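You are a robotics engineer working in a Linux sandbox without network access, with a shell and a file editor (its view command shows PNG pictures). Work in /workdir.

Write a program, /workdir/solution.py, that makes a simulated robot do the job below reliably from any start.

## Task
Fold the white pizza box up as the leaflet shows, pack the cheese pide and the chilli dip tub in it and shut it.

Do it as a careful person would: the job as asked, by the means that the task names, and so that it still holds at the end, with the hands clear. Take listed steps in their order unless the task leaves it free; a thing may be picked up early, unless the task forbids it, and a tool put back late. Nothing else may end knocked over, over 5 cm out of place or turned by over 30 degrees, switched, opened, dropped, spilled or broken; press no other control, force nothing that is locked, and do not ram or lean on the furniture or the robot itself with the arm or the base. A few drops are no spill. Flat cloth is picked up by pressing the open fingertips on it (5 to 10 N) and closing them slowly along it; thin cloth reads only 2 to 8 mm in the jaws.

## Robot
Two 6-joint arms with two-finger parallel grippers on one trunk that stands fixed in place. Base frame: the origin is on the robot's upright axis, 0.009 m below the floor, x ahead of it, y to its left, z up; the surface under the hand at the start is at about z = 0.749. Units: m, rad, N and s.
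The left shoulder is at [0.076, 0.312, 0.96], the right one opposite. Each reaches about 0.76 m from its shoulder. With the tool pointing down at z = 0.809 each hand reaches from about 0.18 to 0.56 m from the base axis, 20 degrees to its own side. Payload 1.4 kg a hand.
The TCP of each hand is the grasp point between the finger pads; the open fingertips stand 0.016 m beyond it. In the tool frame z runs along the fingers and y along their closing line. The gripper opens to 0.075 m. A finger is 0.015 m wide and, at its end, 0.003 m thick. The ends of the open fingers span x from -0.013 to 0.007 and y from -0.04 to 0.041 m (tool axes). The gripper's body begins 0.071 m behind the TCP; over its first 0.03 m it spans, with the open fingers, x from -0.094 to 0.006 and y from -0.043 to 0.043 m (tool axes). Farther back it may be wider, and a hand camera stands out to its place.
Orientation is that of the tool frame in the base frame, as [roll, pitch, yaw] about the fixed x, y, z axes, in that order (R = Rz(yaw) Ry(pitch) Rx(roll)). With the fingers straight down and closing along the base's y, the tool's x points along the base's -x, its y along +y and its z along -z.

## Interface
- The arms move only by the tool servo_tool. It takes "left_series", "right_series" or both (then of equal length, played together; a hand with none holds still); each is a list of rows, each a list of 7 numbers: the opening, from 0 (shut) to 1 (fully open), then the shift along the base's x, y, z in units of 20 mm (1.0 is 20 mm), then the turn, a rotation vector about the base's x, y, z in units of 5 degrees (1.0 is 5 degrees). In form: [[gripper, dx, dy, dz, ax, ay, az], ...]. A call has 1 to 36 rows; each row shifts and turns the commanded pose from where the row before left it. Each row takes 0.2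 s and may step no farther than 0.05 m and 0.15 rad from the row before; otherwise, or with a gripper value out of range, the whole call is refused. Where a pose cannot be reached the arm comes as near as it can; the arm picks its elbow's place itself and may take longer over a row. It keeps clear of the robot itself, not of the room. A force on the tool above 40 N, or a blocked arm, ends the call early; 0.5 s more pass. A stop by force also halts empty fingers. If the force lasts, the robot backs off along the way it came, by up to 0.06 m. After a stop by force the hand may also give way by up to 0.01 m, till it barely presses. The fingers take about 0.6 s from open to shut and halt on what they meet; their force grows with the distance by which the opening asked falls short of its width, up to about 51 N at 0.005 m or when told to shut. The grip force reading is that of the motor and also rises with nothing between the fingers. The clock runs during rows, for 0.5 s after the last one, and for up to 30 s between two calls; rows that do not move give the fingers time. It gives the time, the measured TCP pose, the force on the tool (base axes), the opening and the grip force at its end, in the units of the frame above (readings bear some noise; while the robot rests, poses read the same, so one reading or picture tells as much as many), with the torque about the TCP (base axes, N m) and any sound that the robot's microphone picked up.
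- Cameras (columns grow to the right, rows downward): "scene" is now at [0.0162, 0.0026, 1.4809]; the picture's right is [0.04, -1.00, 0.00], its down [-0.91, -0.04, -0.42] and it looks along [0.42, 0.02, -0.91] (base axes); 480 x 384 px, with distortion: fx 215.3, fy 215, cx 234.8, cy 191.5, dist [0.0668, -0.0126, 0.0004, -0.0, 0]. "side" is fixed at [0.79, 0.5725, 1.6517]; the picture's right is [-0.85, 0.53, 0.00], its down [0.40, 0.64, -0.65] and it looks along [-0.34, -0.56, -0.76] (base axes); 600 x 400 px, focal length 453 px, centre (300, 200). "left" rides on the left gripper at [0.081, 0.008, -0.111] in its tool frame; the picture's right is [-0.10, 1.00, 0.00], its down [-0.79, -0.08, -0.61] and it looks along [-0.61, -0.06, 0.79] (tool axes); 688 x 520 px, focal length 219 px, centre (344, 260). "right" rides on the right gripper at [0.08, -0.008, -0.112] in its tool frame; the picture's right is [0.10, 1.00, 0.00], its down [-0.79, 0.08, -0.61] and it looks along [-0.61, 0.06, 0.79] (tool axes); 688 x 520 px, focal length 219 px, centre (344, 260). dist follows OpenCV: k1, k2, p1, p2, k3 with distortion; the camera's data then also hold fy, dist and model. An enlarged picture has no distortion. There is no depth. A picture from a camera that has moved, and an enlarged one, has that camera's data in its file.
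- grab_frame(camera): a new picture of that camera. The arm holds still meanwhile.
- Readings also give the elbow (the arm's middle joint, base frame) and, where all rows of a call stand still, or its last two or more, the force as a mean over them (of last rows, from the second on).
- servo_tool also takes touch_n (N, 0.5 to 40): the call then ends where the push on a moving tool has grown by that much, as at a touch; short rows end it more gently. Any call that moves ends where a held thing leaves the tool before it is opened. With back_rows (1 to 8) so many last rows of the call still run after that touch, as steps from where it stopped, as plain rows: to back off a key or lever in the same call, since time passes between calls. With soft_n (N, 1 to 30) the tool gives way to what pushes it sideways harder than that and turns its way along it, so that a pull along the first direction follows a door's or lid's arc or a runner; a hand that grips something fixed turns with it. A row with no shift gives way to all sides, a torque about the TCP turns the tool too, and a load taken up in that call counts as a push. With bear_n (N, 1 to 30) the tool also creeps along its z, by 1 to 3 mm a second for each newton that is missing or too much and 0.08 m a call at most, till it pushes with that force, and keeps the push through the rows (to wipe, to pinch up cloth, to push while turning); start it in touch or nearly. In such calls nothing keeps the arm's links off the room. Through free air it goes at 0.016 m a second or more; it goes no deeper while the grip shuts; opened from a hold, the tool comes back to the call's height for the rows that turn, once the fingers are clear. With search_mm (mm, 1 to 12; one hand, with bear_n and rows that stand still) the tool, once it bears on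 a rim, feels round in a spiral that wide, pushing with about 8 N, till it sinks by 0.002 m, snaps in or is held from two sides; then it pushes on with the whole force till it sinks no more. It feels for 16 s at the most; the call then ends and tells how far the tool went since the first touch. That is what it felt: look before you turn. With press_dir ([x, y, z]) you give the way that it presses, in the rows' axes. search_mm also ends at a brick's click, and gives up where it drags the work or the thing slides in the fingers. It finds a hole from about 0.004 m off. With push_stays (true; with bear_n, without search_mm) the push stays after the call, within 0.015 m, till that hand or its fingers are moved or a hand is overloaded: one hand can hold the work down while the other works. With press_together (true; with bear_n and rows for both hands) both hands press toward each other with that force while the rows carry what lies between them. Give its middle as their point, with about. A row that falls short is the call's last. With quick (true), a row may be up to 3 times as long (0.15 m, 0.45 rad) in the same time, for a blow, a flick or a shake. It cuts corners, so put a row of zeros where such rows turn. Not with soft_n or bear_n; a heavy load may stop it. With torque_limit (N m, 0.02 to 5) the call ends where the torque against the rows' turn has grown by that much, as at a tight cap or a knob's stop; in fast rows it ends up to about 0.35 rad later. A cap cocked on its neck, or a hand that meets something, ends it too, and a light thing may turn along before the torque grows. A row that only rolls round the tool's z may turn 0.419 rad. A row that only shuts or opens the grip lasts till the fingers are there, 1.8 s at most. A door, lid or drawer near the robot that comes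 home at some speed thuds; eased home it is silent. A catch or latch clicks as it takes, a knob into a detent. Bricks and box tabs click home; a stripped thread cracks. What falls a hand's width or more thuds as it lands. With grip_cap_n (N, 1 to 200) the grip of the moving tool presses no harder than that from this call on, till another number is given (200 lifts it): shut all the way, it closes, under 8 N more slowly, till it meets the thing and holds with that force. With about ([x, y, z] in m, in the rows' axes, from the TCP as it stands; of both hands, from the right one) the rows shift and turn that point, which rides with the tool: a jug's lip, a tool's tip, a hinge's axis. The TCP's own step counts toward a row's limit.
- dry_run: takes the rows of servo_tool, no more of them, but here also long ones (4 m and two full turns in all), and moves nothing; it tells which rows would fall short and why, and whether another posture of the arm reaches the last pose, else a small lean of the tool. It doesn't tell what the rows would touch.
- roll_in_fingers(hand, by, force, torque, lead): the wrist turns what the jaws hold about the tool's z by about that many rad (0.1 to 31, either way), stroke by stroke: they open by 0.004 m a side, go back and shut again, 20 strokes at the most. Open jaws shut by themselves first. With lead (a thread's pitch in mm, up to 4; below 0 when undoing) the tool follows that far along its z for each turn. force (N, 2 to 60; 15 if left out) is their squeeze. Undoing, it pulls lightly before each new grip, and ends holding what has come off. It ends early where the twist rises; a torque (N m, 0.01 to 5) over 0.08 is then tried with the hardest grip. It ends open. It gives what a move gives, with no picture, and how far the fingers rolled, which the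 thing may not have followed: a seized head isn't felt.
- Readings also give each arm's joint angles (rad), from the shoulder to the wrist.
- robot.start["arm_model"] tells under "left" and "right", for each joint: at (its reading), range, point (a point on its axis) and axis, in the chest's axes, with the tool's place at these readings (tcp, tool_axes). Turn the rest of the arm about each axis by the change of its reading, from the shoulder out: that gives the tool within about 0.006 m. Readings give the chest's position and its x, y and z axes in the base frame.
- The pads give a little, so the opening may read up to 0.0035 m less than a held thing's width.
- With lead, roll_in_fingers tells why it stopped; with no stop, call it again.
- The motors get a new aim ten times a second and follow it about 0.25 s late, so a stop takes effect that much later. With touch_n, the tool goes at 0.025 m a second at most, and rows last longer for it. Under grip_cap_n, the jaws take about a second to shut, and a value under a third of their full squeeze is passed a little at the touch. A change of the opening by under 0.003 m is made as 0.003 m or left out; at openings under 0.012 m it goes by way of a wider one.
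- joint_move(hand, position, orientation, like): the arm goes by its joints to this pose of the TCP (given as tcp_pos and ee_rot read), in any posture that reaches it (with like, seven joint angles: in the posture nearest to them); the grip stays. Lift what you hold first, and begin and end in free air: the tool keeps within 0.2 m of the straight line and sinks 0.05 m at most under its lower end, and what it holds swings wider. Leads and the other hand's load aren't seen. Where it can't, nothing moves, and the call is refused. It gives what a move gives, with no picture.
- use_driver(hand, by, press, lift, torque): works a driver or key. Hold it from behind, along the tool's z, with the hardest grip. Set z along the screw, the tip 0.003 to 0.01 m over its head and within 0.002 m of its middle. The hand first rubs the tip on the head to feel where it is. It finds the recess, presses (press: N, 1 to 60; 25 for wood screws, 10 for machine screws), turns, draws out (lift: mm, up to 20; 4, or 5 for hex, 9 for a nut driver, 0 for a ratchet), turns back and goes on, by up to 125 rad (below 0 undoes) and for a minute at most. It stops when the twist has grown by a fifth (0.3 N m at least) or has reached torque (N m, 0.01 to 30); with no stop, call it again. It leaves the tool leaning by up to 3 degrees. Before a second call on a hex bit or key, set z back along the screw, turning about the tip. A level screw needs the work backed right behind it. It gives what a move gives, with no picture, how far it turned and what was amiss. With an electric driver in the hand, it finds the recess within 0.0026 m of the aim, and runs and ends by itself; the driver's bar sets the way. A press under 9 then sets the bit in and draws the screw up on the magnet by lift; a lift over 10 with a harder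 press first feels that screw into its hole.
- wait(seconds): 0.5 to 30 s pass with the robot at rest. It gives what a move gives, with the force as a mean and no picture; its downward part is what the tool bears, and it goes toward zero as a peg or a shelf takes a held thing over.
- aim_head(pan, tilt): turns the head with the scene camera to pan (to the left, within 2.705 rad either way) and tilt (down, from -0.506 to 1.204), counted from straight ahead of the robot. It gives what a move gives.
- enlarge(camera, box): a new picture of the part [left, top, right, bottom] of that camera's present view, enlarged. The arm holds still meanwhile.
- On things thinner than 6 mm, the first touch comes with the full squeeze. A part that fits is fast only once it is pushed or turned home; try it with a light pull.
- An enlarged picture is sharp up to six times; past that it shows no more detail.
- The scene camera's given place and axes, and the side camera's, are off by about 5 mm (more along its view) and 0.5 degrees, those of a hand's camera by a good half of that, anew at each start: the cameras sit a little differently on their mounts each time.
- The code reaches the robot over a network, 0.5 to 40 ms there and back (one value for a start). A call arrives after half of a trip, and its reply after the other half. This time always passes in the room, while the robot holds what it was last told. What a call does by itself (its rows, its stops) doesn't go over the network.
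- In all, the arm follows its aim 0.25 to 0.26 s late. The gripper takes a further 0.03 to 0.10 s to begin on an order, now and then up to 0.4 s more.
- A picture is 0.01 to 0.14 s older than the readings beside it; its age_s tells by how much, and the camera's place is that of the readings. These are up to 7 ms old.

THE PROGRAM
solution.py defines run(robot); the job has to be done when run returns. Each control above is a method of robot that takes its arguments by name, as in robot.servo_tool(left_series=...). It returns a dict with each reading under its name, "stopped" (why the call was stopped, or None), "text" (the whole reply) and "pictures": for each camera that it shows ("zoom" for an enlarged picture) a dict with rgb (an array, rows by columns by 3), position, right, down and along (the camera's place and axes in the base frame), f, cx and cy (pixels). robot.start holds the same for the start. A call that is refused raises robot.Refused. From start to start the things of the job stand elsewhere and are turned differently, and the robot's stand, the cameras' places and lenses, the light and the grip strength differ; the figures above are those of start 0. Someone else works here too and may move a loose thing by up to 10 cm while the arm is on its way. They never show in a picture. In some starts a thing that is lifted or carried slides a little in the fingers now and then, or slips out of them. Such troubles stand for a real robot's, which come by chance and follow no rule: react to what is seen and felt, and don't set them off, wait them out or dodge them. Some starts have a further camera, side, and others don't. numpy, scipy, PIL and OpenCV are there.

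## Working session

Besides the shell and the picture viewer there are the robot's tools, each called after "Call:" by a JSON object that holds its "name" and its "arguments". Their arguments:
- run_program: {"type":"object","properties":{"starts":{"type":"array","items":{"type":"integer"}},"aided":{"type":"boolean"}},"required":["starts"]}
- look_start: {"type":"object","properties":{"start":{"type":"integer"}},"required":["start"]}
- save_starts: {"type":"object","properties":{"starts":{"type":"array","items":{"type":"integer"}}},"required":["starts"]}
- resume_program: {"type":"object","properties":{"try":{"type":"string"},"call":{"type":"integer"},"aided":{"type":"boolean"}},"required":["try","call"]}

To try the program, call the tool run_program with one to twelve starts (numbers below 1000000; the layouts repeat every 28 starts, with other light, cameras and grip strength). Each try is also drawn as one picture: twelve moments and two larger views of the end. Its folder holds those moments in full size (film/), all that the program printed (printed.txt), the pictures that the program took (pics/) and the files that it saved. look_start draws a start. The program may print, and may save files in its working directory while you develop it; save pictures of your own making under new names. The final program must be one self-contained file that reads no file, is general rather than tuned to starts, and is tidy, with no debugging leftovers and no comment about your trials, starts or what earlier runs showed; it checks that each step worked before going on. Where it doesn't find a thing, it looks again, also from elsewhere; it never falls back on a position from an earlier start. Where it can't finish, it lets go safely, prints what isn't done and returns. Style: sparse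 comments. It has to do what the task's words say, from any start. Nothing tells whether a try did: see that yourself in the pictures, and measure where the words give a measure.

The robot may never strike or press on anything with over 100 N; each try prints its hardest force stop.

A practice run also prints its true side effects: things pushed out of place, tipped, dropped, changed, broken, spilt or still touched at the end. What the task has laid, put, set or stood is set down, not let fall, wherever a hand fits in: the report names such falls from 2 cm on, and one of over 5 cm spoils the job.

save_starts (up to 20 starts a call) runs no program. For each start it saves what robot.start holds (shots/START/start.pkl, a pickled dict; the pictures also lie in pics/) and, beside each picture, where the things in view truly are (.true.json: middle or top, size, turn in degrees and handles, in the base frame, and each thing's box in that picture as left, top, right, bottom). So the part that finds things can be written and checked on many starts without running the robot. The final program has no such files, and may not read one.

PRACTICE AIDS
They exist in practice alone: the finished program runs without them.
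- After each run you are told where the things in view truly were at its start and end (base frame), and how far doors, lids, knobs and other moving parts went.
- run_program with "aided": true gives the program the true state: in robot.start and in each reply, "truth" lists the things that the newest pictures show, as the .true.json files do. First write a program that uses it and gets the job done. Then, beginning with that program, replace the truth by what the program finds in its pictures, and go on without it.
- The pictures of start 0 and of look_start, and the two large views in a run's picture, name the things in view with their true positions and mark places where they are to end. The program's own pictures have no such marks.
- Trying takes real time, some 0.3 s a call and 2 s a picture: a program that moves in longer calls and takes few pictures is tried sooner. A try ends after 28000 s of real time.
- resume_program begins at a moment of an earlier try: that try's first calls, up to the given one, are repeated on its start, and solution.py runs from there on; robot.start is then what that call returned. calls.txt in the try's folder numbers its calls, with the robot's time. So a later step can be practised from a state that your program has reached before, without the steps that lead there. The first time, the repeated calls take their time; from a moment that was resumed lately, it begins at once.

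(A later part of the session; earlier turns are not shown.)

Call:
{"name": "run_program", "arguments": {"starts": [307,308,309,310,311,312,313,314,315,316,317,318]}}

```text
start 307: the program ran to its end; ended at 1014 s after 445 calls; force stops 0; side effects: none; picture: runs/088_start307/film.png
truly, at the start (base frame, m): white pizza box middle [0.429, 0.151, 0.734], turned -81.0 degrees; cheese pide middle [0.439, 0.486, 0.749], turned 140.0 degrees; white pizza box inside top [0.431, 0.152, 0.735], turned -81.0 degrees; chilli dip tub middle [0.401, -0.09, 0.748], turned -53.0 degrees; white pizza box left front ear middle [0.31, 0.278, 0.734], turned to -0.0 degrees (shut 90.0, open 0.0); white pizza box left side middle [0.405, 0.294, 0.734], turned to 0.0 degrees (shut 90.0, open 0.0); white pizza box wall top middle [0.31, 0.132, 0.734], turned to -0.0 degrees (shut 90.0, open 0.0); white pizza box front wall middle [0.336, 0.136, 0.734], turned to -0.0 degrees (shut 90.0, open 0.0); white pizza box inner wall middle [0.286, 0.127, 0.734], turned to 0.0 degrees (shut 90.0, open 0.0); white pizza box left back ear middle [0.498, 0.309, 0.734], turned to 0.0 degrees (shut 90.0, open 0.0); white pizza box back wall middle [0.522, 0.167, 0.734], turned to -0.0 degrees (shut 90.0, open 0.0); pide board middle [0.439, 0.486, 0.735], turned 52.0 degrees; white pizza box right front ear middle [0.357, -0.007, 0.734], turned to -0.0 degrees (shut 90.0, open 0.0); white pizza box left lid wing middle [0.591, 0.314, 0.734], turned to 0.0 degrees (shut 90.0, open 0.0); white pizza box right side middle [0.453, 0.009, 0.734], turned to 0.0 degrees (shut 90.0, open 0.0); white pizza box lid middle [0.61, 0.181, 0.734], turned to 0.0 degrees (shut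 90.0, open 0.0)
truly, at the end (base frame, m): white pizza box middle [0.371, 0.004, 0.734], turned -93.0 degrees; cheese pide middle [0.366, 0.013, 0.746], turned 81.0 degrees; white pizza box inside top [0.373, 0.003, 0.735], turned -93.0 degrees; chilli dip tub middle [0.401, -0.069, 0.751], turned -86.0 degrees; pide board middle [0.439, 0.486, 0.735], turned 52.0 degrees
truly, parts that move: white pizza box left front ear turns from 90 (shut) to 0 (open) degrees: -0 at the start, -28.9 to 152.8 on the way, 89.6 at the end; white pizza box left side turns from 90 (shut) to 0 (open) degrees: 0 at the start, 0 to 146.8 on the way, 90.2 at the end; white pizza box wall top turns from 90 (shut) to 0 (open) degrees: -0 at the start, -0 to 98.3 on the way, 87.2 at the end; white pizza box front wall turns from 90 (shut) to 0 (open) degrees: -0 at the start, -0 to 91.4 on the way, 89.3 at the end; white pizza box inner wall turns from 90 (shut) to 0 (open) degrees: 0 at the start, 0 to 109.4 on the way, 91.8 at the end; white pizza box left back ear turns from 90 (shut) to 0 (open) degrees: 0 at the start, -28.9 to 154.3 on the way, 90 at the end; white pizza box back wall turns from 90 (shut) to 0 (open) degrees: -0 at the start, -0.8 to 90.5 on the way, 87.5 at the end; white pizza box right front ear turns from 90 (shut) to 0 (open) degrees: -0 at the start, -22.2 to 151.9 on the way, 89.6 at the end
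The box is folded, packed and shut.

start 308: the program ran to its end; ended at 1006 s after 447 calls; force stops 0; side effects: none; picture: runs/088_start308/film.png
truly, at the start (base frame, m): white pizza box middle [0.357, 0.023, 0.742], turned -119.0 degrees; cheese pide middle [0.429, 0.323, 0.757], turned -116.0 degrees; white pizza box inside top [0.359, 0.022, 0.743], turned -119.0 degrees; chilli dip tub middle [0.379, -0.265, 0.756], turned -159.0 degrees; white pizza box left front ear middle [0.344, 0.196, 0.742], turned to -0.0 degrees (shut 90.0, open 0.0); white pizza box right side middle [0.287, -0.103, 0.742], turned to 0.0 degrees (shut 90.0, open 0.0); white pizza box left side middle [0.428, 0.148, 0.742], turned to 0.0 degrees (shut 90.0, open 0.0); white pizza box right back ear middle [0.368, -0.149, 0.742], turned to 0.0 degrees (shut 90.0, open 0.0); white pizza box right front ear middle [0.202, -0.055, 0.742], turned to -0.0 degrees (shut 90.0, open 0.0); white pizza box back wall middle [0.44, -0.023, 0.742], turned to -0.0 degrees (shut 90.0, open 0.0); white pizza box front wall middle [0.275, 0.069, 0.742], turned to -0.0 degrees (shut 90.0, open 0.0); white pizza box wall top middle [0.253, 0.082, 0.742], turned to -0.0 degrees (shut 90.0, open 0.0); white pizza box inner wall middle [0.231, 0.094, 0.742], turned to -0.0 degrees (shut 90.0, open 0.0); pide board middle [0.429, 0.323, 0.743], turned 156.0 degrees; white pizza box right lid wing middle [0.454, -0.185, 0.742], turned to 0.0 degrees (shut 90.0, open 0.0); white pizza box left back ear middle [0.509, 0.102, 0.742], turned to 0.0 degrees (shut 90.0, open 0.0)
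truly, at the end (base frame, m): white pizza box middle [0.385, 0.005, 0.742], turned -92.0 degrees; cheese pide middle [0.384, 0.013, 0.754], turned 82.0 degrees; white pizza box inside top [0.387, 0.005, 0.743], turned -92.0 degrees; chilli dip tub middle [0.415, -0.068, 0.759], turned -161.0 degrees; pide board middle [0.429, 0.323, 0.743], turned 156.0 degrees
truly, parts that move: white pizza box left front ear turns from 90 (shut) to 0 (open) degrees: -0 at the start, -24.7 to 152.1 on the way, 89.6 at the end; white pizza box right side turns from 90 (shut) to 0 (open) degrees: 0 at the start, 0 to 146.5 on the way, 89.6 at the end; white pizza box left side turns from 90 (shut) to 0 (open) degrees: 0 at the start, 0 to 144.9 on the way, 89.6 at the end; white pizza box right back ear turns from 90 (shut) to 0 (open) degrees: 0 at the start, -27.9 to 151.9 on the way, 89.4 at the end; white pizza box right front ear turns from 90 (shut) to 0 (open) degrees: -0 at the start, -27.9 to 153.2 on the way, 89.6 at the end; white pizza box back wall turns from 90 (shut) to 0 (open) degrees: -0 at the start, -0.9 to 89.3 on the way, 88.6 at the end; white pizza box front wall turns from 90 (shut) to 0 (open) degrees: -0 at the start, -0 to 91.4 on the way, 89.3 at the end; white pizza box wall top turns from 90 (shut) to 0 (open) degrees: -0 at the start, -0 to 97.1 on the way, 87.2 at the end
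The box is folded, packed and shut.

start 309: the program ran to its end; ended at 994 s after 442 calls; force stops 0; side effects: none; picture: runs/088_start309/film.png
truly, at the start (base frame, m): white pizza box middle [0.426, 0.102, 0.739], turned -81.0 degrees; cheese pide middle [0.324, 0.422, 0.754], turned -149.0 degrees; white pizza box inside top [0.428, 0.102, 0.74], turned -81.0 degrees; chilli dip tub middle [0.295, -0.131, 0.753], turned -69.0 degrees; white pizza box right front ear middle [0.354, -0.056, 0.739], turned to -0.0 degrees (shut 90.0, open 0.0); white pizza box inner wall middle [0.283, 0.078, 0.739], turned to 0.0 degrees (shut 90.0, open 0.0); white pizza box wall top middle [0.308, 0.082, 0.739], turned to -0.0 degrees (shut 90.0, open 0.0); white pizza box front wall middle [0.333, 0.087, 0.739], turned to -0.0 degrees (shut 90.0, open 0.0); white pizza box right side middle [0.45, -0.04, 0.739], turned to 0.0 degrees (shut 90.0, open 0.0); white pizza box left front ear middle [0.307, 0.228, 0.739], turned to -0.0 degrees (shut 90.0, open 0.0); white pizza box left side middle [0.403, 0.244, 0.739], turned to 0.0 degrees (shut 90.0, open 0.0); pide board middle [0.324, 0.422, 0.74], turned 123.0 degrees; white pizza box right back ear middle [0.542, -0.025, 0.739], turned to 0.0 degrees (shut 90.0, open 0.0); white pizza box left back ear middle [0.495, 0.259, 0.739], turned to 0.0 degrees (shut 90.0, open 0.0); white pizza box back wall middle [0.519, 0.117, 0.739], turned to -0.0 degrees (shut 90.0, open 0.0); white pizza box right lid wing middle [0.632, 0.0, 0.739], turned to 0.0 degrees (shut 90.0, open 0.0)
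truly, at the end (base frame, m): white pizza box middle [0.382, -0.002, 0.739], turned -93.0 degrees; cheese pide middle [0.379, 0.004, 0.751], turned 80.0 degrees; white pizza box inside top [0.384, -0.003, 0.74], turned -93.0 degrees; chilli dip tub middle [0.413, -0.073, 0.756], turned -131.0 degrees; pide board middle [0.324, 0.422, 0.74], turned 123.0 degrees
truly, parts that move: white pizza box right front ear turns from 90 (shut) to 0 (open) degrees: -0 at the start, -35 to 152.9 on the way, 89.6 at the end; white pizza box inner wall turns from 90 (shut) to 0 (open) degrees: 0 at the start, 0 to 109.5 on the way, 92.8 at the end; white pizza box wall top turns from 90 (shut) to 0 (open) degrees: -0 at the start, -0 to 96.6 on the way, 86.2 at the end; white pizza box front wall turns from 90 (shut) to 0 (open) degrees: -0 at the start, -0 to 91.4 on the way, 89.4 at the end; white pizza box right side turns from 90 (shut) to 0 (open) degrees: 0 at the start, 0 to 148.3 on the way, 90.2 at the end; white pizza box left front ear turns from 90 (shut) to 0 (open) degrees: -0 at the start, -27.9 to 152.9 on the way, 89.6 at the end; white pizza box left side turns from 90 (shut) to 0 (open) degrees: 0 at the start, 0 to 146.5 on the way, 89.5 at the end; white pizza box right back ear turns from 90 (shut) to 0 (open) degrees: 0 at the start, -35 to 151.6 on the way, 89.4 at the end
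The box is folded, packed and shut.

start 310: the program ran to its end; ended at 947 s after 420 calls; force stops 0; side effects: none; picture: runs/088_start310/film.png
truly, at the start (base frame, m): white pizza box middle [0.384, 0.061, 0.743], turned -103.0 degrees; cheese pide middle [0.397, 0.396, 0.758], turned -73.0 degrees; white pizza box inside top [0.385, 0.061, 0.744], turned -103.0 degrees; chilli dip tub middle [0.461, -0.186, 0.757], turned -146.0 degrees; white pizza box left front ear middle [0.321, 0.223, 0.743], turned to -0.0 degrees (shut 90.0, open 0.0); white pizza box left side middle [0.415, 0.202, 0.743], turned to 0.0 degrees (shut 90.0, open 0.0); pide board middle [0.397, 0.396, 0.744], turned -161.0 degrees; white pizza box left back ear middle [0.507, 0.181, 0.743], turned to 0.0 degrees (shut 90.0, open 0.0); white pizza box front wall middle [0.292, 0.082, 0.743], turned to -0.0 degrees (shut 90.0, open 0.0); white pizza box wall top middle [0.267, 0.087, 0.743], turned to -0.0 degrees (shut 90.0, open 0.0); white pizza box inner wall middle [0.242, 0.093, 0.743], turned to -0.0 degrees (shut 90.0, open 0.0); white pizza box back wall middle [0.476, 0.04, 0.743], turned to -0.0 degrees (shut 90.0, open 0.0); white pizza box left lid wing middle [0.595, 0.151, 0.743], turned to 0.0 degrees (shut 90.0, open 0.0); white pizza box lid middle [0.563, 0.021, 0.743], turned to -0.0 degrees (shut 90.0, open 0.0); white pizza box right front ear middle [0.258, -0.058, 0.743], turned to -0.0 degrees (shut 90.0, open 0.0); white pizza box right side middle [0.352, -0.08, 0.743], turned to 0.0 degrees (shut 90.0, open 0.0)
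truly, at the end (base frame, m): white pizza box middle [0.375, 0.007, 0.743], turned -92.0 degrees; cheese pide middle [0.373, 0.015, 0.755], turned -98.0 degrees; white pizza box inside top [0.376, 0.007, 0.744], turned -92.0 degrees; chilli dip tub middle [0.409, -0.065, 0.76], turned -178.0 degrees; pide board middle [0.397, 0.396, 0.744], turned -161.0 degrees
truly, parts that move: white pizza box left front ear turns from 90 (shut) to 0 (open) degrees: -0 at the start, -27.9 to 152.9 on the way, 89.6 at the end; white pizza box left side turns from 90 (shut) to 0 (open) degrees: 0 at the start, 0 to 146.6 on the way, 90 at the end; white pizza box left back ear turns from 90 (shut) to 0 (open) degrees: 0 at the start, -27.9 to 154.9 on the way, 91.1 at the end; white pizza box front wall turns from 90 (shut) to 0 (open) degrees: -0 at the start, -0 to 90.8 on the way, 89.3 at the end; white pizza box wall top turns from 90 (shut) to 0 (open) degrees: -0 at the start, -0 to 97.2 on the way, 89.1 at the end; white pizza box inner wall turns from 90 (shut) to 0 (open) degrees: -0 at the start, -0 to 109.9 on the way, 90 at the end; white pizza box back wall turns from 90 (shut) to 0 (open) degrees: -0 at the start, -0.9 to 90.5 on the way, 88.8 at the end; white pizza box left lid wing turns from 90 (shut) to 0 (open) degrees: 0 at the start, 0 to 149.3 on the way, 88.8 at the end
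The box is folded, packed and shut.

start 311: the program ran to its end; ended at 1078 s after 486 calls; force stops 0; side effects: none; picture: runs/088_start311/film.png
truly, at the start (base frame, m): white pizza box middle [0.435, 0.117, 0.746], turned 86.0 degrees; cheese pide middle [0.277, 0.417, 0.761], turned 29.0 degrees; white pizza box inside top [0.434, 0.117, 0.747], turned 86.0 degrees; chilli dip tub middle [0.423, -0.166, 0.76], turned 81.0 degrees; white pizza box left lid wing middle [0.241, -0.006, 0.746], turned to 0.0 degrees (shut 90.0, open 0.0); white pizza box right back ear middle [0.351, 0.266, 0.746], turned to 0.0 degrees (shut 90.0, open 0.0); white pizza box left back ear middle [0.333, -0.021, 0.746], turned to 0.0 degrees (shut 90.0, open 0.0); white pizza box right lid wing middle [0.258, 0.262, 0.746], turned to 0.0 degrees (shut 90.0, open 0.0); white pizza box back wall middle [0.341, 0.122, 0.746], turned to -0.0 degrees (shut 90.0, open 0.0); white pizza box lid middle [0.252, 0.128, 0.746], turned to 0.0 degrees (shut 90.0, open 0.0); white pizza box right side middle [0.444, 0.261, 0.746], turned to 0.0 degrees (shut 90.0, open 0.0); white pizza box left side middle [0.426, -0.027, 0.746], turned to 0.0 degrees (shut 90.0, open 0.0); white pizza box lid flap middle [0.168, 0.133, 0.746], turned to 0.0 degrees (shut 90.0, open 0.0); pide board middle [0.277, 0.417, 0.747], turned -59.0 degrees; white pizza box right front ear middle [0.541, 0.255, 0.746], turned to -0.0 degrees (shut 90.0, open 0.0); white pizza box front wall middle [0.529, 0.111, 0.746], turned to -0.0 degrees (shut 90.0, open 0.0)
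truly, at the end (base frame, m): white pizza box middle [0.38, -0.014, 0.746], turned -95.0 degrees; cheese pide middle [0.372, -0.004, 0.758], turned -101.0 degrees; white pizza box inside top [0.381, -0.014, 0.747], turned -95.0 degrees; chilli dip tub middle [0.401, -0.088, 0.763], turned 71.0 degrees; pide board middle [0.277, 0.417, 0.747], turned -59.0 degrees; white pizza box right side middle [0.37, -0.135, 0.768], turned to 90.2 degrees (shut 90.0, open 0.0)
truly, parts that move: white pizza box left lid wing turns from 90 (shut) to 0 (open) degrees: 0 at the start, 0 to 147.3 on the way, 87.7 at the end; white pizza box right back ear turns from 90 (shut) to 0 (open) degrees: 0 at the start, -61.7 to 152.6 on the way, 89.4 at the end; white pizza box left back ear turns from 90 (shut) to 0 (open) degrees: 0 at the start, -27.9 to 147.6 on the way, 86.6 at the end; white pizza box right lid wing turns from 90 (shut) to 0 (open) degrees: 0 at the start, 0 to 147.8 on the way, 88 at the end; white pizza box back wall turns from 90 (shut) to 0 (open) degrees: -0 at the start, -0.9 to 89.9 on the way, 89.2 at the end; white pizza box lid turns from 90 (shut) to 0 (open) degrees: 0 at the start, -1.3 to 93.9 on the way, 93.9 at the end; white pizza box right side turns from 90 (shut) to 0 (open) degrees: 0 at the start, 0 to 155.8 on the way, 90.2 at the end; white pizza box left side turns from 90 (shut) to 0 (open) degrees: 0 at the start, -0.1 to 146.4 on the way, 89.6 at the end
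Trouble (lay the box ready): the tub is not in the fingers
The box is folded, packed and shut.

start 312: the program ran to its end; ended at 1009 s after 445 calls; force stops 0; side effects: none; picture: runs/088_start312/film.png
truly, at the start (base frame, m): white pizza box middle [0.296, 0.021, 0.746], turned -102.0 degrees; cheese pide middle [0.548, 0.318, 0.761], turned -40.0 degrees; white pizza box inside top [0.297, 0.02, 0.747], turned -102.0 degrees; chilli dip tub middle [0.374, -0.263, 0.76], turned 135.0 degrees; white pizza box right back ear middle [0.356, -0.14, 0.746], turned to 0.0 degrees (shut 90.0, open 0.0); white pizza box right side middle [0.265, -0.12, 0.746], turned to 0.0 degrees (shut 90.0, open 0.0); white pizza box right lid wing middle [0.449, -0.15, 0.746], turned to 0.0 degrees (shut 90.0, open 0.0); white pizza box back wall middle [0.388, 0.0, 0.746], turned to -0.0 degrees (shut 90.0, open 0.0); white pizza box right front ear middle [0.17, -0.099, 0.746], turned to -0.0 degrees (shut 90.0, open 0.0); white pizza box lid middle [0.475, -0.019, 0.746], turned to -0.0 degrees (shut 90.0, open 0.0); white pizza box front wall middle [0.204, 0.041, 0.746], turned to -0.0 degrees (shut 90.0, open 0.0); white pizza box wall top middle [0.178, 0.047, 0.746], turned to -0.0 degrees (shut 90.0, open 0.0); white pizza box inner wall middle [0.154, 0.052, 0.746], turned to -0.0 degrees (shut 90.0, open 0.0); white pizza box lid flap middle [0.557, -0.037, 0.746], turned to 0.0 degrees (shut 90.0, open 0.0); white pizza box left back ear middle [0.418, 0.141, 0.746], turned to 0.0 degrees (shut 90.0, open 0.0); white pizza box left side middle [0.327, 0.161, 0.746], turned to 0.0 degrees (shut 90.0, open 0.0)
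truly, at the end (base frame, m): white pizza box middle [0.366, 0.003, 0.746], turned -91.0 degrees; cheese pide middle [0.364, 0.009, 0.758], turned -98.0 degrees; white pizza box inside top [0.368, 0.003, 0.747], turned -91.0 degrees; chilli dip tub middle [0.399, -0.067, 0.763], turned 133.0 degrees; pide board middle [0.548, 0.318, 0.747], turned -128.0 degrees
truly, parts that move: white pizza box right back ear turns from 90 (shut) to 0 (open) degrees: 0 at the start, -32.4 to 147.7 on the way, 89.4 at the end; white pizza box right side turns from 90 (shut) to 0 (open) degrees: 0 at the start, 0 to 147.7 on the way, 90.2 at the end; white pizza box right lid wing turns from 90 (shut) to 0 (open) degrees: 0 at the start, 0 to 148.9 on the way, 88.6 at the end; white pizza box back wall turns from 90 (shut) to 0 (open) degrees: -0 at the start, -1 to 89.7 on the way, 87.8 at the end; white pizza box right front ear turns from 90 (shut) to 0 (open) degrees: -0 at the start, -32.4 to 158.2 on the way, 89.6 at the end; white pizza box lid turns from 90 (shut) to 0 (open) degrees: -0 at the start, -1.2 to 95 on the way, 95 at the end; white pizza box front wall turns from 90 (shut) to 0 (open) degrees: -0 at the start, -0 to 91.5 on the way, 89.3 at the end; white pizza box wall top turns from 90 (shut) to 0 (open) degrees: -0 at the start, -0.1 to 97.8 on the way, 89.3 at the end
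The box is folded, packed and shut.

start 313: the program ran to its end; ended at 971 s after 431 calls; force stops 0; side effects: none; picture: runs/088_start313/film.png
truly, at the start (base frame, m): white pizza box middle [0.412, 0.014, 0.751], turned -125.0 degrees; cheese pide middle [0.46, 0.404, 0.767], turned -3.0 degrees; white pizza box inside top [0.414, 0.013, 0.753], turned -125.0 degrees; chilli dip tub middle [0.312, -0.245, 0.766], turned -56.0 degrees; white pizza box right front ear middle [0.25, -0.048, 0.751], turned to -0.0 degrees (shut 90.0, open 0.0); white pizza box right side middle [0.329, -0.104, 0.751], turned to 0.0 degrees (shut 90.0, open 0.0); white pizza box left front ear middle [0.416, 0.188, 0.751], turned to -0.0 degrees (shut 90.0, open 0.0); white pizza box inner wall middle [0.294, 0.098, 0.751], turned to -0.0 degrees (shut 90.0, open 0.0); white pizza box wall top middle [0.314, 0.084, 0.751], turned to -0.0 degrees (shut 90.0, open 0.0); white pizza box front wall middle [0.335, 0.069, 0.751], turned to -0.0 degrees (shut 90.0, open 0.0); white pizza box left side middle [0.495, 0.132, 0.751], turned to 0.0 degrees (shut 90.0, open 0.0); white pizza box right back ear middle [0.406, -0.157, 0.751], turned to 0.0 degrees (shut 90.0, open 0.0); white pizza box back wall middle [0.489, -0.04, 0.751], turned to -0.0 degrees (shut 90.0, open 0.0); pide board middle [0.46, 0.404, 0.753], turned -91.0 degrees; white pizza box left back ear middle [0.572, 0.078, 0.751], turned to 0.0 degrees (shut 90.0, open 0.0); white pizza box right lid wing middle [0.487, -0.202, 0.751], turned to 0.0 degrees (shut 90.0, open 0.0)
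truly, at the end (base frame, m): white pizza box middle [0.382, 0.002, 0.751], turned -94.0 degrees; cheese pide middle [0.376, 0.015, 0.764], turned -102.0 degrees; white pizza box inside top [0.383, 0.002, 0.753], turned -94.0 degrees; chilli dip tub middle [0.405, -0.071, 0.769], turned -39.0 degrees; pide board middle [0.46, 0.404, 0.753], turned -91.0 degrees
truly, parts that move: white pizza box right front ear turns from 90 (shut) to 0 (open) degrees: -0 at the start, -28.1 to 152.8 on the way, 89.6 at the end; white pizza box right side turns from 90 (shut) to 0 (open) degrees: 0 at the start, 0 to 146.7 on the way, 89.7 at the end; white pizza box left front ear turns from 90 (shut) to 0 (open) degrees: -0 at the start, -27.9 to 153.2 on the way, 89.6 at the end; white pizza box inner wall turns from 90 (shut) to 0 (open) degrees: -0 at the start, -0 to 109.3 on the way, 94 at the end; white pizza box wall top turns from 90 (shut) to 0 (open) degrees: -0 at the start, -0 to 95.9 on the way, 85.1 at the end; white pizza box front wall turns from 90 (shut) to 0 (open) degrees: -0 at the start, -0 to 90.9 on the way, 89.4 at the end; white pizza box left side turns from 90 (shut) to 0 (open) degrees: 0 at the start, 0 to 146.4 on the way, 90.1 at the end; white pizza box right back ear turns from 90 (shut) to 0 (open) degrees: 0 at the start, -28.1 to 152.4 on the way, 89.4 at the end
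The box is folded, packed and shut.

start 314: the program ran to its end; ended at 941 s after 428 calls; force stops 0; side effects: none; picture: runs/088_start314/film.png
truly, at the start (base frame, m): white pizza box middle [0.371, -0.026, 0.734], turned -71.0 degrees; cheese pide middle [0.371, 0.346, 0.749], turned -53.0 degrees; white pizza box inside top [0.373, -0.025, 0.735], turned -71.0 degrees; chilli dip tub middle [0.447, -0.265, 0.748], turned -109.0 degrees; white pizza box left back ear middle [0.413, 0.141, 0.734], turned to 0.0 degrees (shut 90.0, open 0.0); white pizza box left side middle [0.324, 0.111, 0.734], turned to 0.0 degrees (shut 90.0, open 0.0); white pizza box left lid wing middle [0.503, 0.162, 0.734], turned to 0.0 degrees (shut 90.0, open 0.0); white pizza box left front ear middle [0.233, 0.079, 0.734], turned to -0.0 degrees (shut 90.0, open 0.0); white pizza box back wall middle [0.46, 0.005, 0.734], turned to -0.0 degrees (shut 90.0, open 0.0); white pizza box right front ear middle [0.327, -0.193, 0.734], turned to -0.0 degrees (shut 90.0, open 0.0); pide board middle [0.371, 0.346, 0.735], turned -141.0 degrees; white pizza box wall top middle [0.257, -0.065, 0.734], turned to -0.0 degrees (shut 90.0, open 0.0); white pizza box front wall middle [0.282, -0.056, 0.734], turned to -0.0 degrees (shut 90.0, open 0.0); white pizza box inner wall middle [0.234, -0.073, 0.734], turned to 0.0 degrees (shut 90.0, open 0.0); white pizza box lid middle [0.544, 0.034, 0.734], turned to 0.0 degrees (shut 90.0, open 0.0); white pizza box right side middle [0.418, -0.162, 0.734], turned to 0.0 degrees (shut 90.0, open 0.0)
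truly, at the end (base frame, m): white pizza box middle [0.378, 0.005, 0.734], turned -92.0 degrees; cheese pide middle [0.376, 0.013, 0.746], turned -98.0 degrees; white pizza box inside top [0.38, 0.005, 0.735], turned -92.0 degrees; chilli dip tub middle [0.41, -0.067, 0.751], turned -111.0 degrees; pide board middle [0.371, 0.346, 0.735], turned -141.0 degrees
truly, parts that move: white pizza box left back ear turns from 90 (shut) to 0 (open) degrees: 0 at the start, -27.3 to 147.7 on the way, 86.7 at the end; white pizza box left side turns from 90 (shut) to 0 (open) degrees: 0 at the start, 0 to 145.8 on the way, 90.5 at the end; white pizza box left lid wing turns from 90 (shut) to 0 (open) degrees: 0 at the start, 0 to 149.7 on the way, 89.2 at the end; white pizza box left front ear turns from 90 (shut) to 0 (open) degrees: -0 at the start, -27.4 to 152.9 on the way, 89.6 at the end; white pizza box back wall turns from 90 (shut) to 0 (open) degrees: -0 at the start, -0.8 to 90.6 on the way, 87.8 at the end; white pizza box right front ear turns from 90 (shut) to 0 (open) degrees: -0 at the start, -40.9 to 152.7 on the way, 89.6 at the end; white pizza box wall top turns from 90 (shut) to 0 (open) degrees: -0 at the start, -0 to 96.5 on the way, 86.6 at the end; white pizza box front wall turns from 90 (shut) to 0 (open) degrees: -0 at the start, -0 to 91.2 on the way, 89.4 at the end
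The box is folded, packed and shut.

start 315: the program ran to its end; ended at 987 s after 444 calls; force stops 0; side effects: none; picture: runs/088_start315/film.png
truly, at the start (base frame, m): white pizza box middle [0.397, 0.043, 0.74], turned -94.0 degrees; cheese pide middle [0.496, 0.372, 0.756], turned 45.0 degrees; white pizza box inside top [0.399, 0.042, 0.742], turned -94.0 degrees; chilli dip tub middle [0.351, -0.216, 0.755], turned 119.0 degrees; white pizza box right front ear middle [0.291, -0.095, 0.74], turned to -0.0 degrees (shut 90.0, open 0.0); white pizza box wall top middle [0.277, 0.05, 0.74], turned to -0.0 degrees (shut 90.0, open 0.0); white pizza box inner wall middle [0.252, 0.052, 0.74], turned to -0.0 degrees (shut 90.0, open 0.0); white pizza box front wall middle [0.303, 0.049, 0.74], turned to -0.0 degrees (shut 90.0, open 0.0); white pizza box right side middle [0.388, -0.101, 0.74], turned to 0.0 degrees (shut 90.0, open 0.0); white pizza box right back ear middle [0.481, -0.107, 0.74], turned to 0.0 degrees (shut 90.0, open 0.0); white pizza box back wall middle [0.491, 0.036, 0.74], turned to -0.0 degrees (shut 90.0, open 0.0); white pizza box left front ear middle [0.31, 0.193, 0.74], turned to -0.0 degrees (shut 90.0, open 0.0); white pizza box left side middle [0.407, 0.186, 0.74], turned to 0.0 degrees (shut 90.0, open 0.0); pide board middle [0.496, 0.372, 0.742], turned -43.0 degrees; white pizza box right lid wing middle [0.574, -0.103, 0.74], turned to 0.0 degrees (shut 90.0, open 0.0); white pizza box lid middle [0.58, 0.03, 0.74], turned to -0.0 degrees (shut 90.0, open 0.0)
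truly, at the end (base frame, m): white pizza box middle [0.381, 0.007, 0.74], turned -93.0 degrees; cheese pide middle [0.379, 0.014, 0.753], turned -99.0 degrees; white pizza box inside top [0.383, 0.007, 0.742], turned -93.0 degrees; chilli dip tub middle [0.41, -0.065, 0.758], turned 86.0 degrees; pide board middle [0.496, 0.372, 0.742], turned -43.0 degrees
truly, parts that move: white pizza box right front ear turns from 90 (shut) to 0 (open) degrees: -0 at the start, -32.5 to 153.2 on the way, 89.6 at the end; white pizza box wall top turns from 90 (shut) to 0 (open) degrees: -0 at the start, -0 to 97.7 on the way, 88.1 at the end; white pizza box inner wall turns from 90 (shut) to 0 (open) degrees: -0 at the start, -0 to 108.9 on the way, 91 at the end; white pizza box front wall turns from 90 (shut) to 0 (open) degrees: -0 at the start, -0 to 91.3 on the way, 89.3 at the end; white pizza box right side turns from 90 (shut) to 0 (open) degrees: 0 at the start, 0 to 147.6 on the way, 89.7 at the end; white pizza box right back ear turns from 90 (shut) to 0 (open) degrees: 0 at the start, -32.4 to 154.4 on the way, 89.4 at the end; white pizza box back wall turns from 90 (shut) to 0 (open) degrees: -0 at the start, -0.9 to 89.8 on the way, 88.9 at the end; white pizza box left front ear turns from 90 (shut) to 0 (open) degrees: -0 at the start, -23.5 to 152 on the way, 89.6 at the end
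The box is folded, packed and shut.

start 316: the program ran to its end; ended at 1068 s after 470 calls; force stops 0; side effects: none; picture: runs/088_start316/film.png
truly, at the start (base frame, m): white pizza box middle [0.443, -0.097, 0.742], turned -117.0 degrees; cheese pide middle [0.519, 0.28, 0.757], turned -8.0 degrees; white pizza box inside top [0.444, -0.098, 0.743], turned -117.0 degrees; chilli dip tub middle [0.492, -0.304, 0.756], turned 118.0 degrees; pide board middle [0.519, 0.28, 0.743], turned -96.0 degrees; white pizza box right side middle [0.377, -0.225, 0.742], turned to 0.0 degrees (shut 90.0, open 0.0); white pizza box right front ear middle [0.291, -0.181, 0.742], turned to -0.0 degrees (shut 90.0, open 0.0); white pizza box right back ear middle [0.461, -0.268, 0.742], turned to -0.0 degrees (shut 90.0, open 0.0)
truly, at the end (base frame, m): white pizza box middle [0.361, -0.009, 0.742], turned -94.0 degrees; cheese pide middle [0.36, 0.001, 0.754], turned -100.0 degrees; white pizza box inside top [0.363, -0.009, 0.743], turned -94.0 degrees; chilli dip tub middle [0.392, -0.079, 0.759], turned 116.0 degrees; white pizza box right side middle [0.353, -0.13, 0.765], turned to 90.7 degrees (shut 90.0, open 0.0); white pizza box right lid wing middle [0.358, -0.126, 0.769], turned to 89.0 degrees (shut 90.0, open 0.0)
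truly, parts that move: white pizza box right side turns from 90 (shut) to 0 (open) degrees: 0 at the start, 0 to 154.7 on the way, 90.7 at the end; white pizza box right front ear turns from 90 (shut) to 0 (open) degrees: -0 at the start, -58 to 157.7 on the way, 89.6 at the end; white pizza box right back ear turns from 90 (shut) to 0 (open) degrees: -0 at the start, -58 to 152.9 on the way, 89.4 at the end; white pizza box left front ear turns from 90 (shut) to 0 (open) degrees: 0 at the start, -28.1 to 152.7 on the way, 89.6 at the end; white pizza box front wall turns from 90 (shut) to 0 (open) degrees: -0 at the start, -0 to 91.4 on the way, 89.3 at the end; white pizza box wall top turns from 90 (shut) to 0 (open) degrees: -0 at the start, -0 to 97.8 on the way, 87.6 at the end; white pizza box inner wall turns from 90 (shut) to 0 (open) degrees: 0 at the start, 0 to 110 on the way, 91.4 at the end; white pizza box left side turns from 90 (shut) to 0 (open) degrees: 0 at the start, 0 to 146.6 on the way, 89.6 at the end
The box is folded, packed and shut.

start 317: the program ran to its end; ended at 1012 s after 449 calls; force stops 0; side effects: none; picture: runs/088_start317/film.png
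truly, at the start (base frame, m): white pizza box middle [0.49, -0.073, 0.75], turned 10.0 degrees; cheese pide middle [0.367, 0.319, 0.765], turned 179.0 degrees; white pizza box inside top [0.489, -0.071, 0.751], turned 10.0 degrees; chilli dip tub middle [0.51, -0.362, 0.764], turned -41.0 degrees; white pizza box left lid wing middle [0.325, 0.087, 0.75], turned to 0.0 degrees (shut 90.0, open 0.0); white pizza box left front ear middle [0.365, -0.193, 0.75], turned to -0.0 degrees (shut 90.0, open 0.0); white pizza box left side middle [0.348, -0.098, 0.75], turned to 0.0 degrees (shut 90.0, open 0.0); white pizza box left back ear middle [0.332, -0.006, 0.75], turned to 0.0 degrees (shut 90.0, open 0.0); white pizza box lid middle [0.458, 0.108, 0.75], turned to 0.0 degrees (shut 90.0, open 0.0); white pizza box lid flap middle [0.443, 0.191, 0.75], turned to 0.0 degrees (shut 90.0, open 0.0); white pizza box back wall middle [0.473, 0.02, 0.75], turned to -0.0 degrees (shut 90.0, open 0.0); pide board middle [0.367, 0.319, 0.751], turned 91.0 degrees; white pizza box front wall middle [0.506, -0.166, 0.75], turned to -0.0 degrees (shut 90.0, open 0.0); white pizza box wall top middle [0.511, -0.191, 0.75], turned to -0.0 degrees (shut 90.0, open 0.0); white pizza box inner wall middle [0.515, -0.216, 0.75], turned to 0.0 degrees (shut 90.0, open 0.0); white pizza box right lid wing middle [0.589, 0.134, 0.75], turned to 0.0 degrees (shut 90.0, open 0.0)
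truly, at the end (base frame, m): white pizza box middle [0.381, -0.001, 0.75], turned -92.0 degrees; cheese pide middle [0.371, 0.012, 0.762], turned 81.0 degrees; white pizza box inside top [0.383, -0.001, 0.751], turned -92.0 degrees; chilli dip tub middle [0.408, -0.07, 0.767], turned -24.0 degrees; pide board middle [0.367, 0.319, 0.751], turned 91.0 degrees
truly, parts that move: white pizza box left lid wing turns from 90 (shut) to 0 (open) degrees: 0 at the start, 0 to 148.8 on the way, 88.3 at the end; white pizza box left front ear turns from 90 (shut) to 0 (open) degrees: -0 at the start, -22.2 to 152.8 on the way, 89.6 at the end; white pizza box left side turns from 90 (shut) to 0 (open) degrees: 0 at the start, 0 to 144 on the way, 89.6 at the end; white pizza box left back ear turns from 90 (shut) to 0 (open) degrees: 0 at the start, -22.2 to 154.2 on the way, 90.1 at the end; white pizza box lid turns from 90 (shut) to 0 (open) degrees: 0 at the start, -1.6 to 94.8 on the way, 94.8 at the end; white pizza box lid flap turns from 90 (shut) to 0 (open) degrees: 0 at the start, -13.5 to 129.5 on the way, 84.8 at the end; white pizza box back wall turns from 90 (shut) to 0 (open) degrees: -0 at the start, -0.9 to 90.6 on the way, 88.2 at the end; white pizza box front wall turns from 90 (shut) to 0 (open) degrees: -0 at the start, -0 to 91.5 on the way, 89.3 at the end
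The box is folded, packed and shut.

start 318: the program ran to its end; ended at 986 s after 434 calls; force stops 0; side effects: none; picture: runs/088_start318/film.png
truly, at the start (base frame, m): white pizza box middle [0.37, 0.034, 0.742], turned -97.0 degrees; cheese pide middle [0.373, 0.498, 0.757], turned 143.0 degrees; white pizza box inside top [0.371, 0.034, 0.743], turned -97.0 degrees; chilli dip tub middle [0.409, -0.217, 0.756], turned -159.0 degrees; white pizza box right side middle [0.352, -0.109, 0.742], turned to 0.0 degrees (shut 90.0, open 0.0); white pizza box right front ear middle [0.256, -0.097, 0.742], turned to -0.0 degrees (shut 90.0, open 0.0); pide board middle [0.373, 0.498, 0.743], turned 55.0 degrees; white pizza box right back ear middle [0.445, -0.12, 0.742], turned to 0.0 degrees (shut 90.0, open 0.0); white pizza box front wall middle [0.276, 0.045, 0.742], turned to -0.0 degrees (shut 90.0, open 0.0); white pizza box wall top middle [0.25, 0.049, 0.742], turned to -0.0 degrees (shut 90.0, open 0.0); white pizza box inner wall middle [0.225, 0.052, 0.742], turned to 0.0 degrees (shut 90.0, open 0.0); white pizza box back wall middle [0.463, 0.023, 0.742], turned to -0.0 degrees (shut 90.0, open 0.0); white pizza box right lid wing middle [0.538, -0.122, 0.742], turned to 0.0 degrees (shut 90.0, open 0.0); white pizza box lid middle [0.552, 0.012, 0.742], turned to 0.0 degrees (shut 90.0, open 0.0); white pizza box left side middle [0.387, 0.177, 0.742], turned to 0.0 degrees (shut 90.0, open 0.0); white pizza box left front ear middle [0.291, 0.189, 0.742], turned to -0.0 degrees (shut 90.0, open 0.0)
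truly, at the end (base frame, m): white pizza box middle [0.366, 0.0, 0.742], turned -93.0 degrees; cheese pide middle [0.361, 0.007, 0.754], turned 78.0 degrees; white pizza box inside top [0.368, 0.0, 0.743], turned -93.0 degrees; chilli dip tub middle [0.391, -0.074, 0.759], turned -145.0 degrees; pide board middle [0.373, 0.498, 0.743], turned 55.0 degrees
truly, parts that move: white pizza box right side turns from 90 (shut) to 0 (open) degrees: 0 at the start, 0 to 152.9 on the way, 89.5 at the end; white pizza box right front ear turns from 90 (shut) to 0 (open) degrees: -0 at the start, -51.9 to 157.7 on the way, 89.6 at the end; white pizza box right back ear turns from 90 (shut) to 0 (open) degrees: 0 at the start, -51.9 to 148 on the way, 89.4 at the end; white pizza box front wall turns from 90 (shut) to 0 (open) degrees: -0 at the start, -0 to 91.3 on the way, 89.4 at the end; white pizza box wall top turns from 90 (shut) to 0 (open) degrees: -0 at the start, -0 to 96.8 on the way, 86.1 at the end; white pizza box inner wall turns from 90 (shut) to 0 (open) degrees: 0 at the start, 0 to 109.6 on the way, 92.9 at the end; white pizza box back wall turns from 90 (shut) to 0 (open) degrees: -0 at the start, -0.9 to 90 on the way, 89 at the end; white pizza box right lid wing turns from 90 (shut) to 0 (open) degrees: 0 at the start, 0 to 147.7 on the way, 87.9 at the end
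The box is folded, packed and shut.
```

```bash
cd /workdir && python3 tools/ends.py 088; cat tools/ends.py
```

```text
import sys,glob,cv2,numpy as np
ims=[]
for d in sorted(glob.glob(f'/workdir/runs/{sys.argv[1]}_start*')):
    im=cv2.imread(sorted(glob.glob(d+'/pics/*zoom.png'))[-1]);h,w=im.shape[:2]
    im=cv2.resize(im[int(h*.4):int(h*.95),int(w*.17):int(w*.83)],(420,280));cv2.putText(im,d.split('start')[1],(4,18),0,.6,(0,255,255),2);ims.append(im)
while len(ims)%3: ims.append(0*ims[0])
cv2.imwrite('/workdir/pics/m0.png',np.vstack([np.hstack(ims[i:i+3]) for i in range(0,len(ims),3)]))
```

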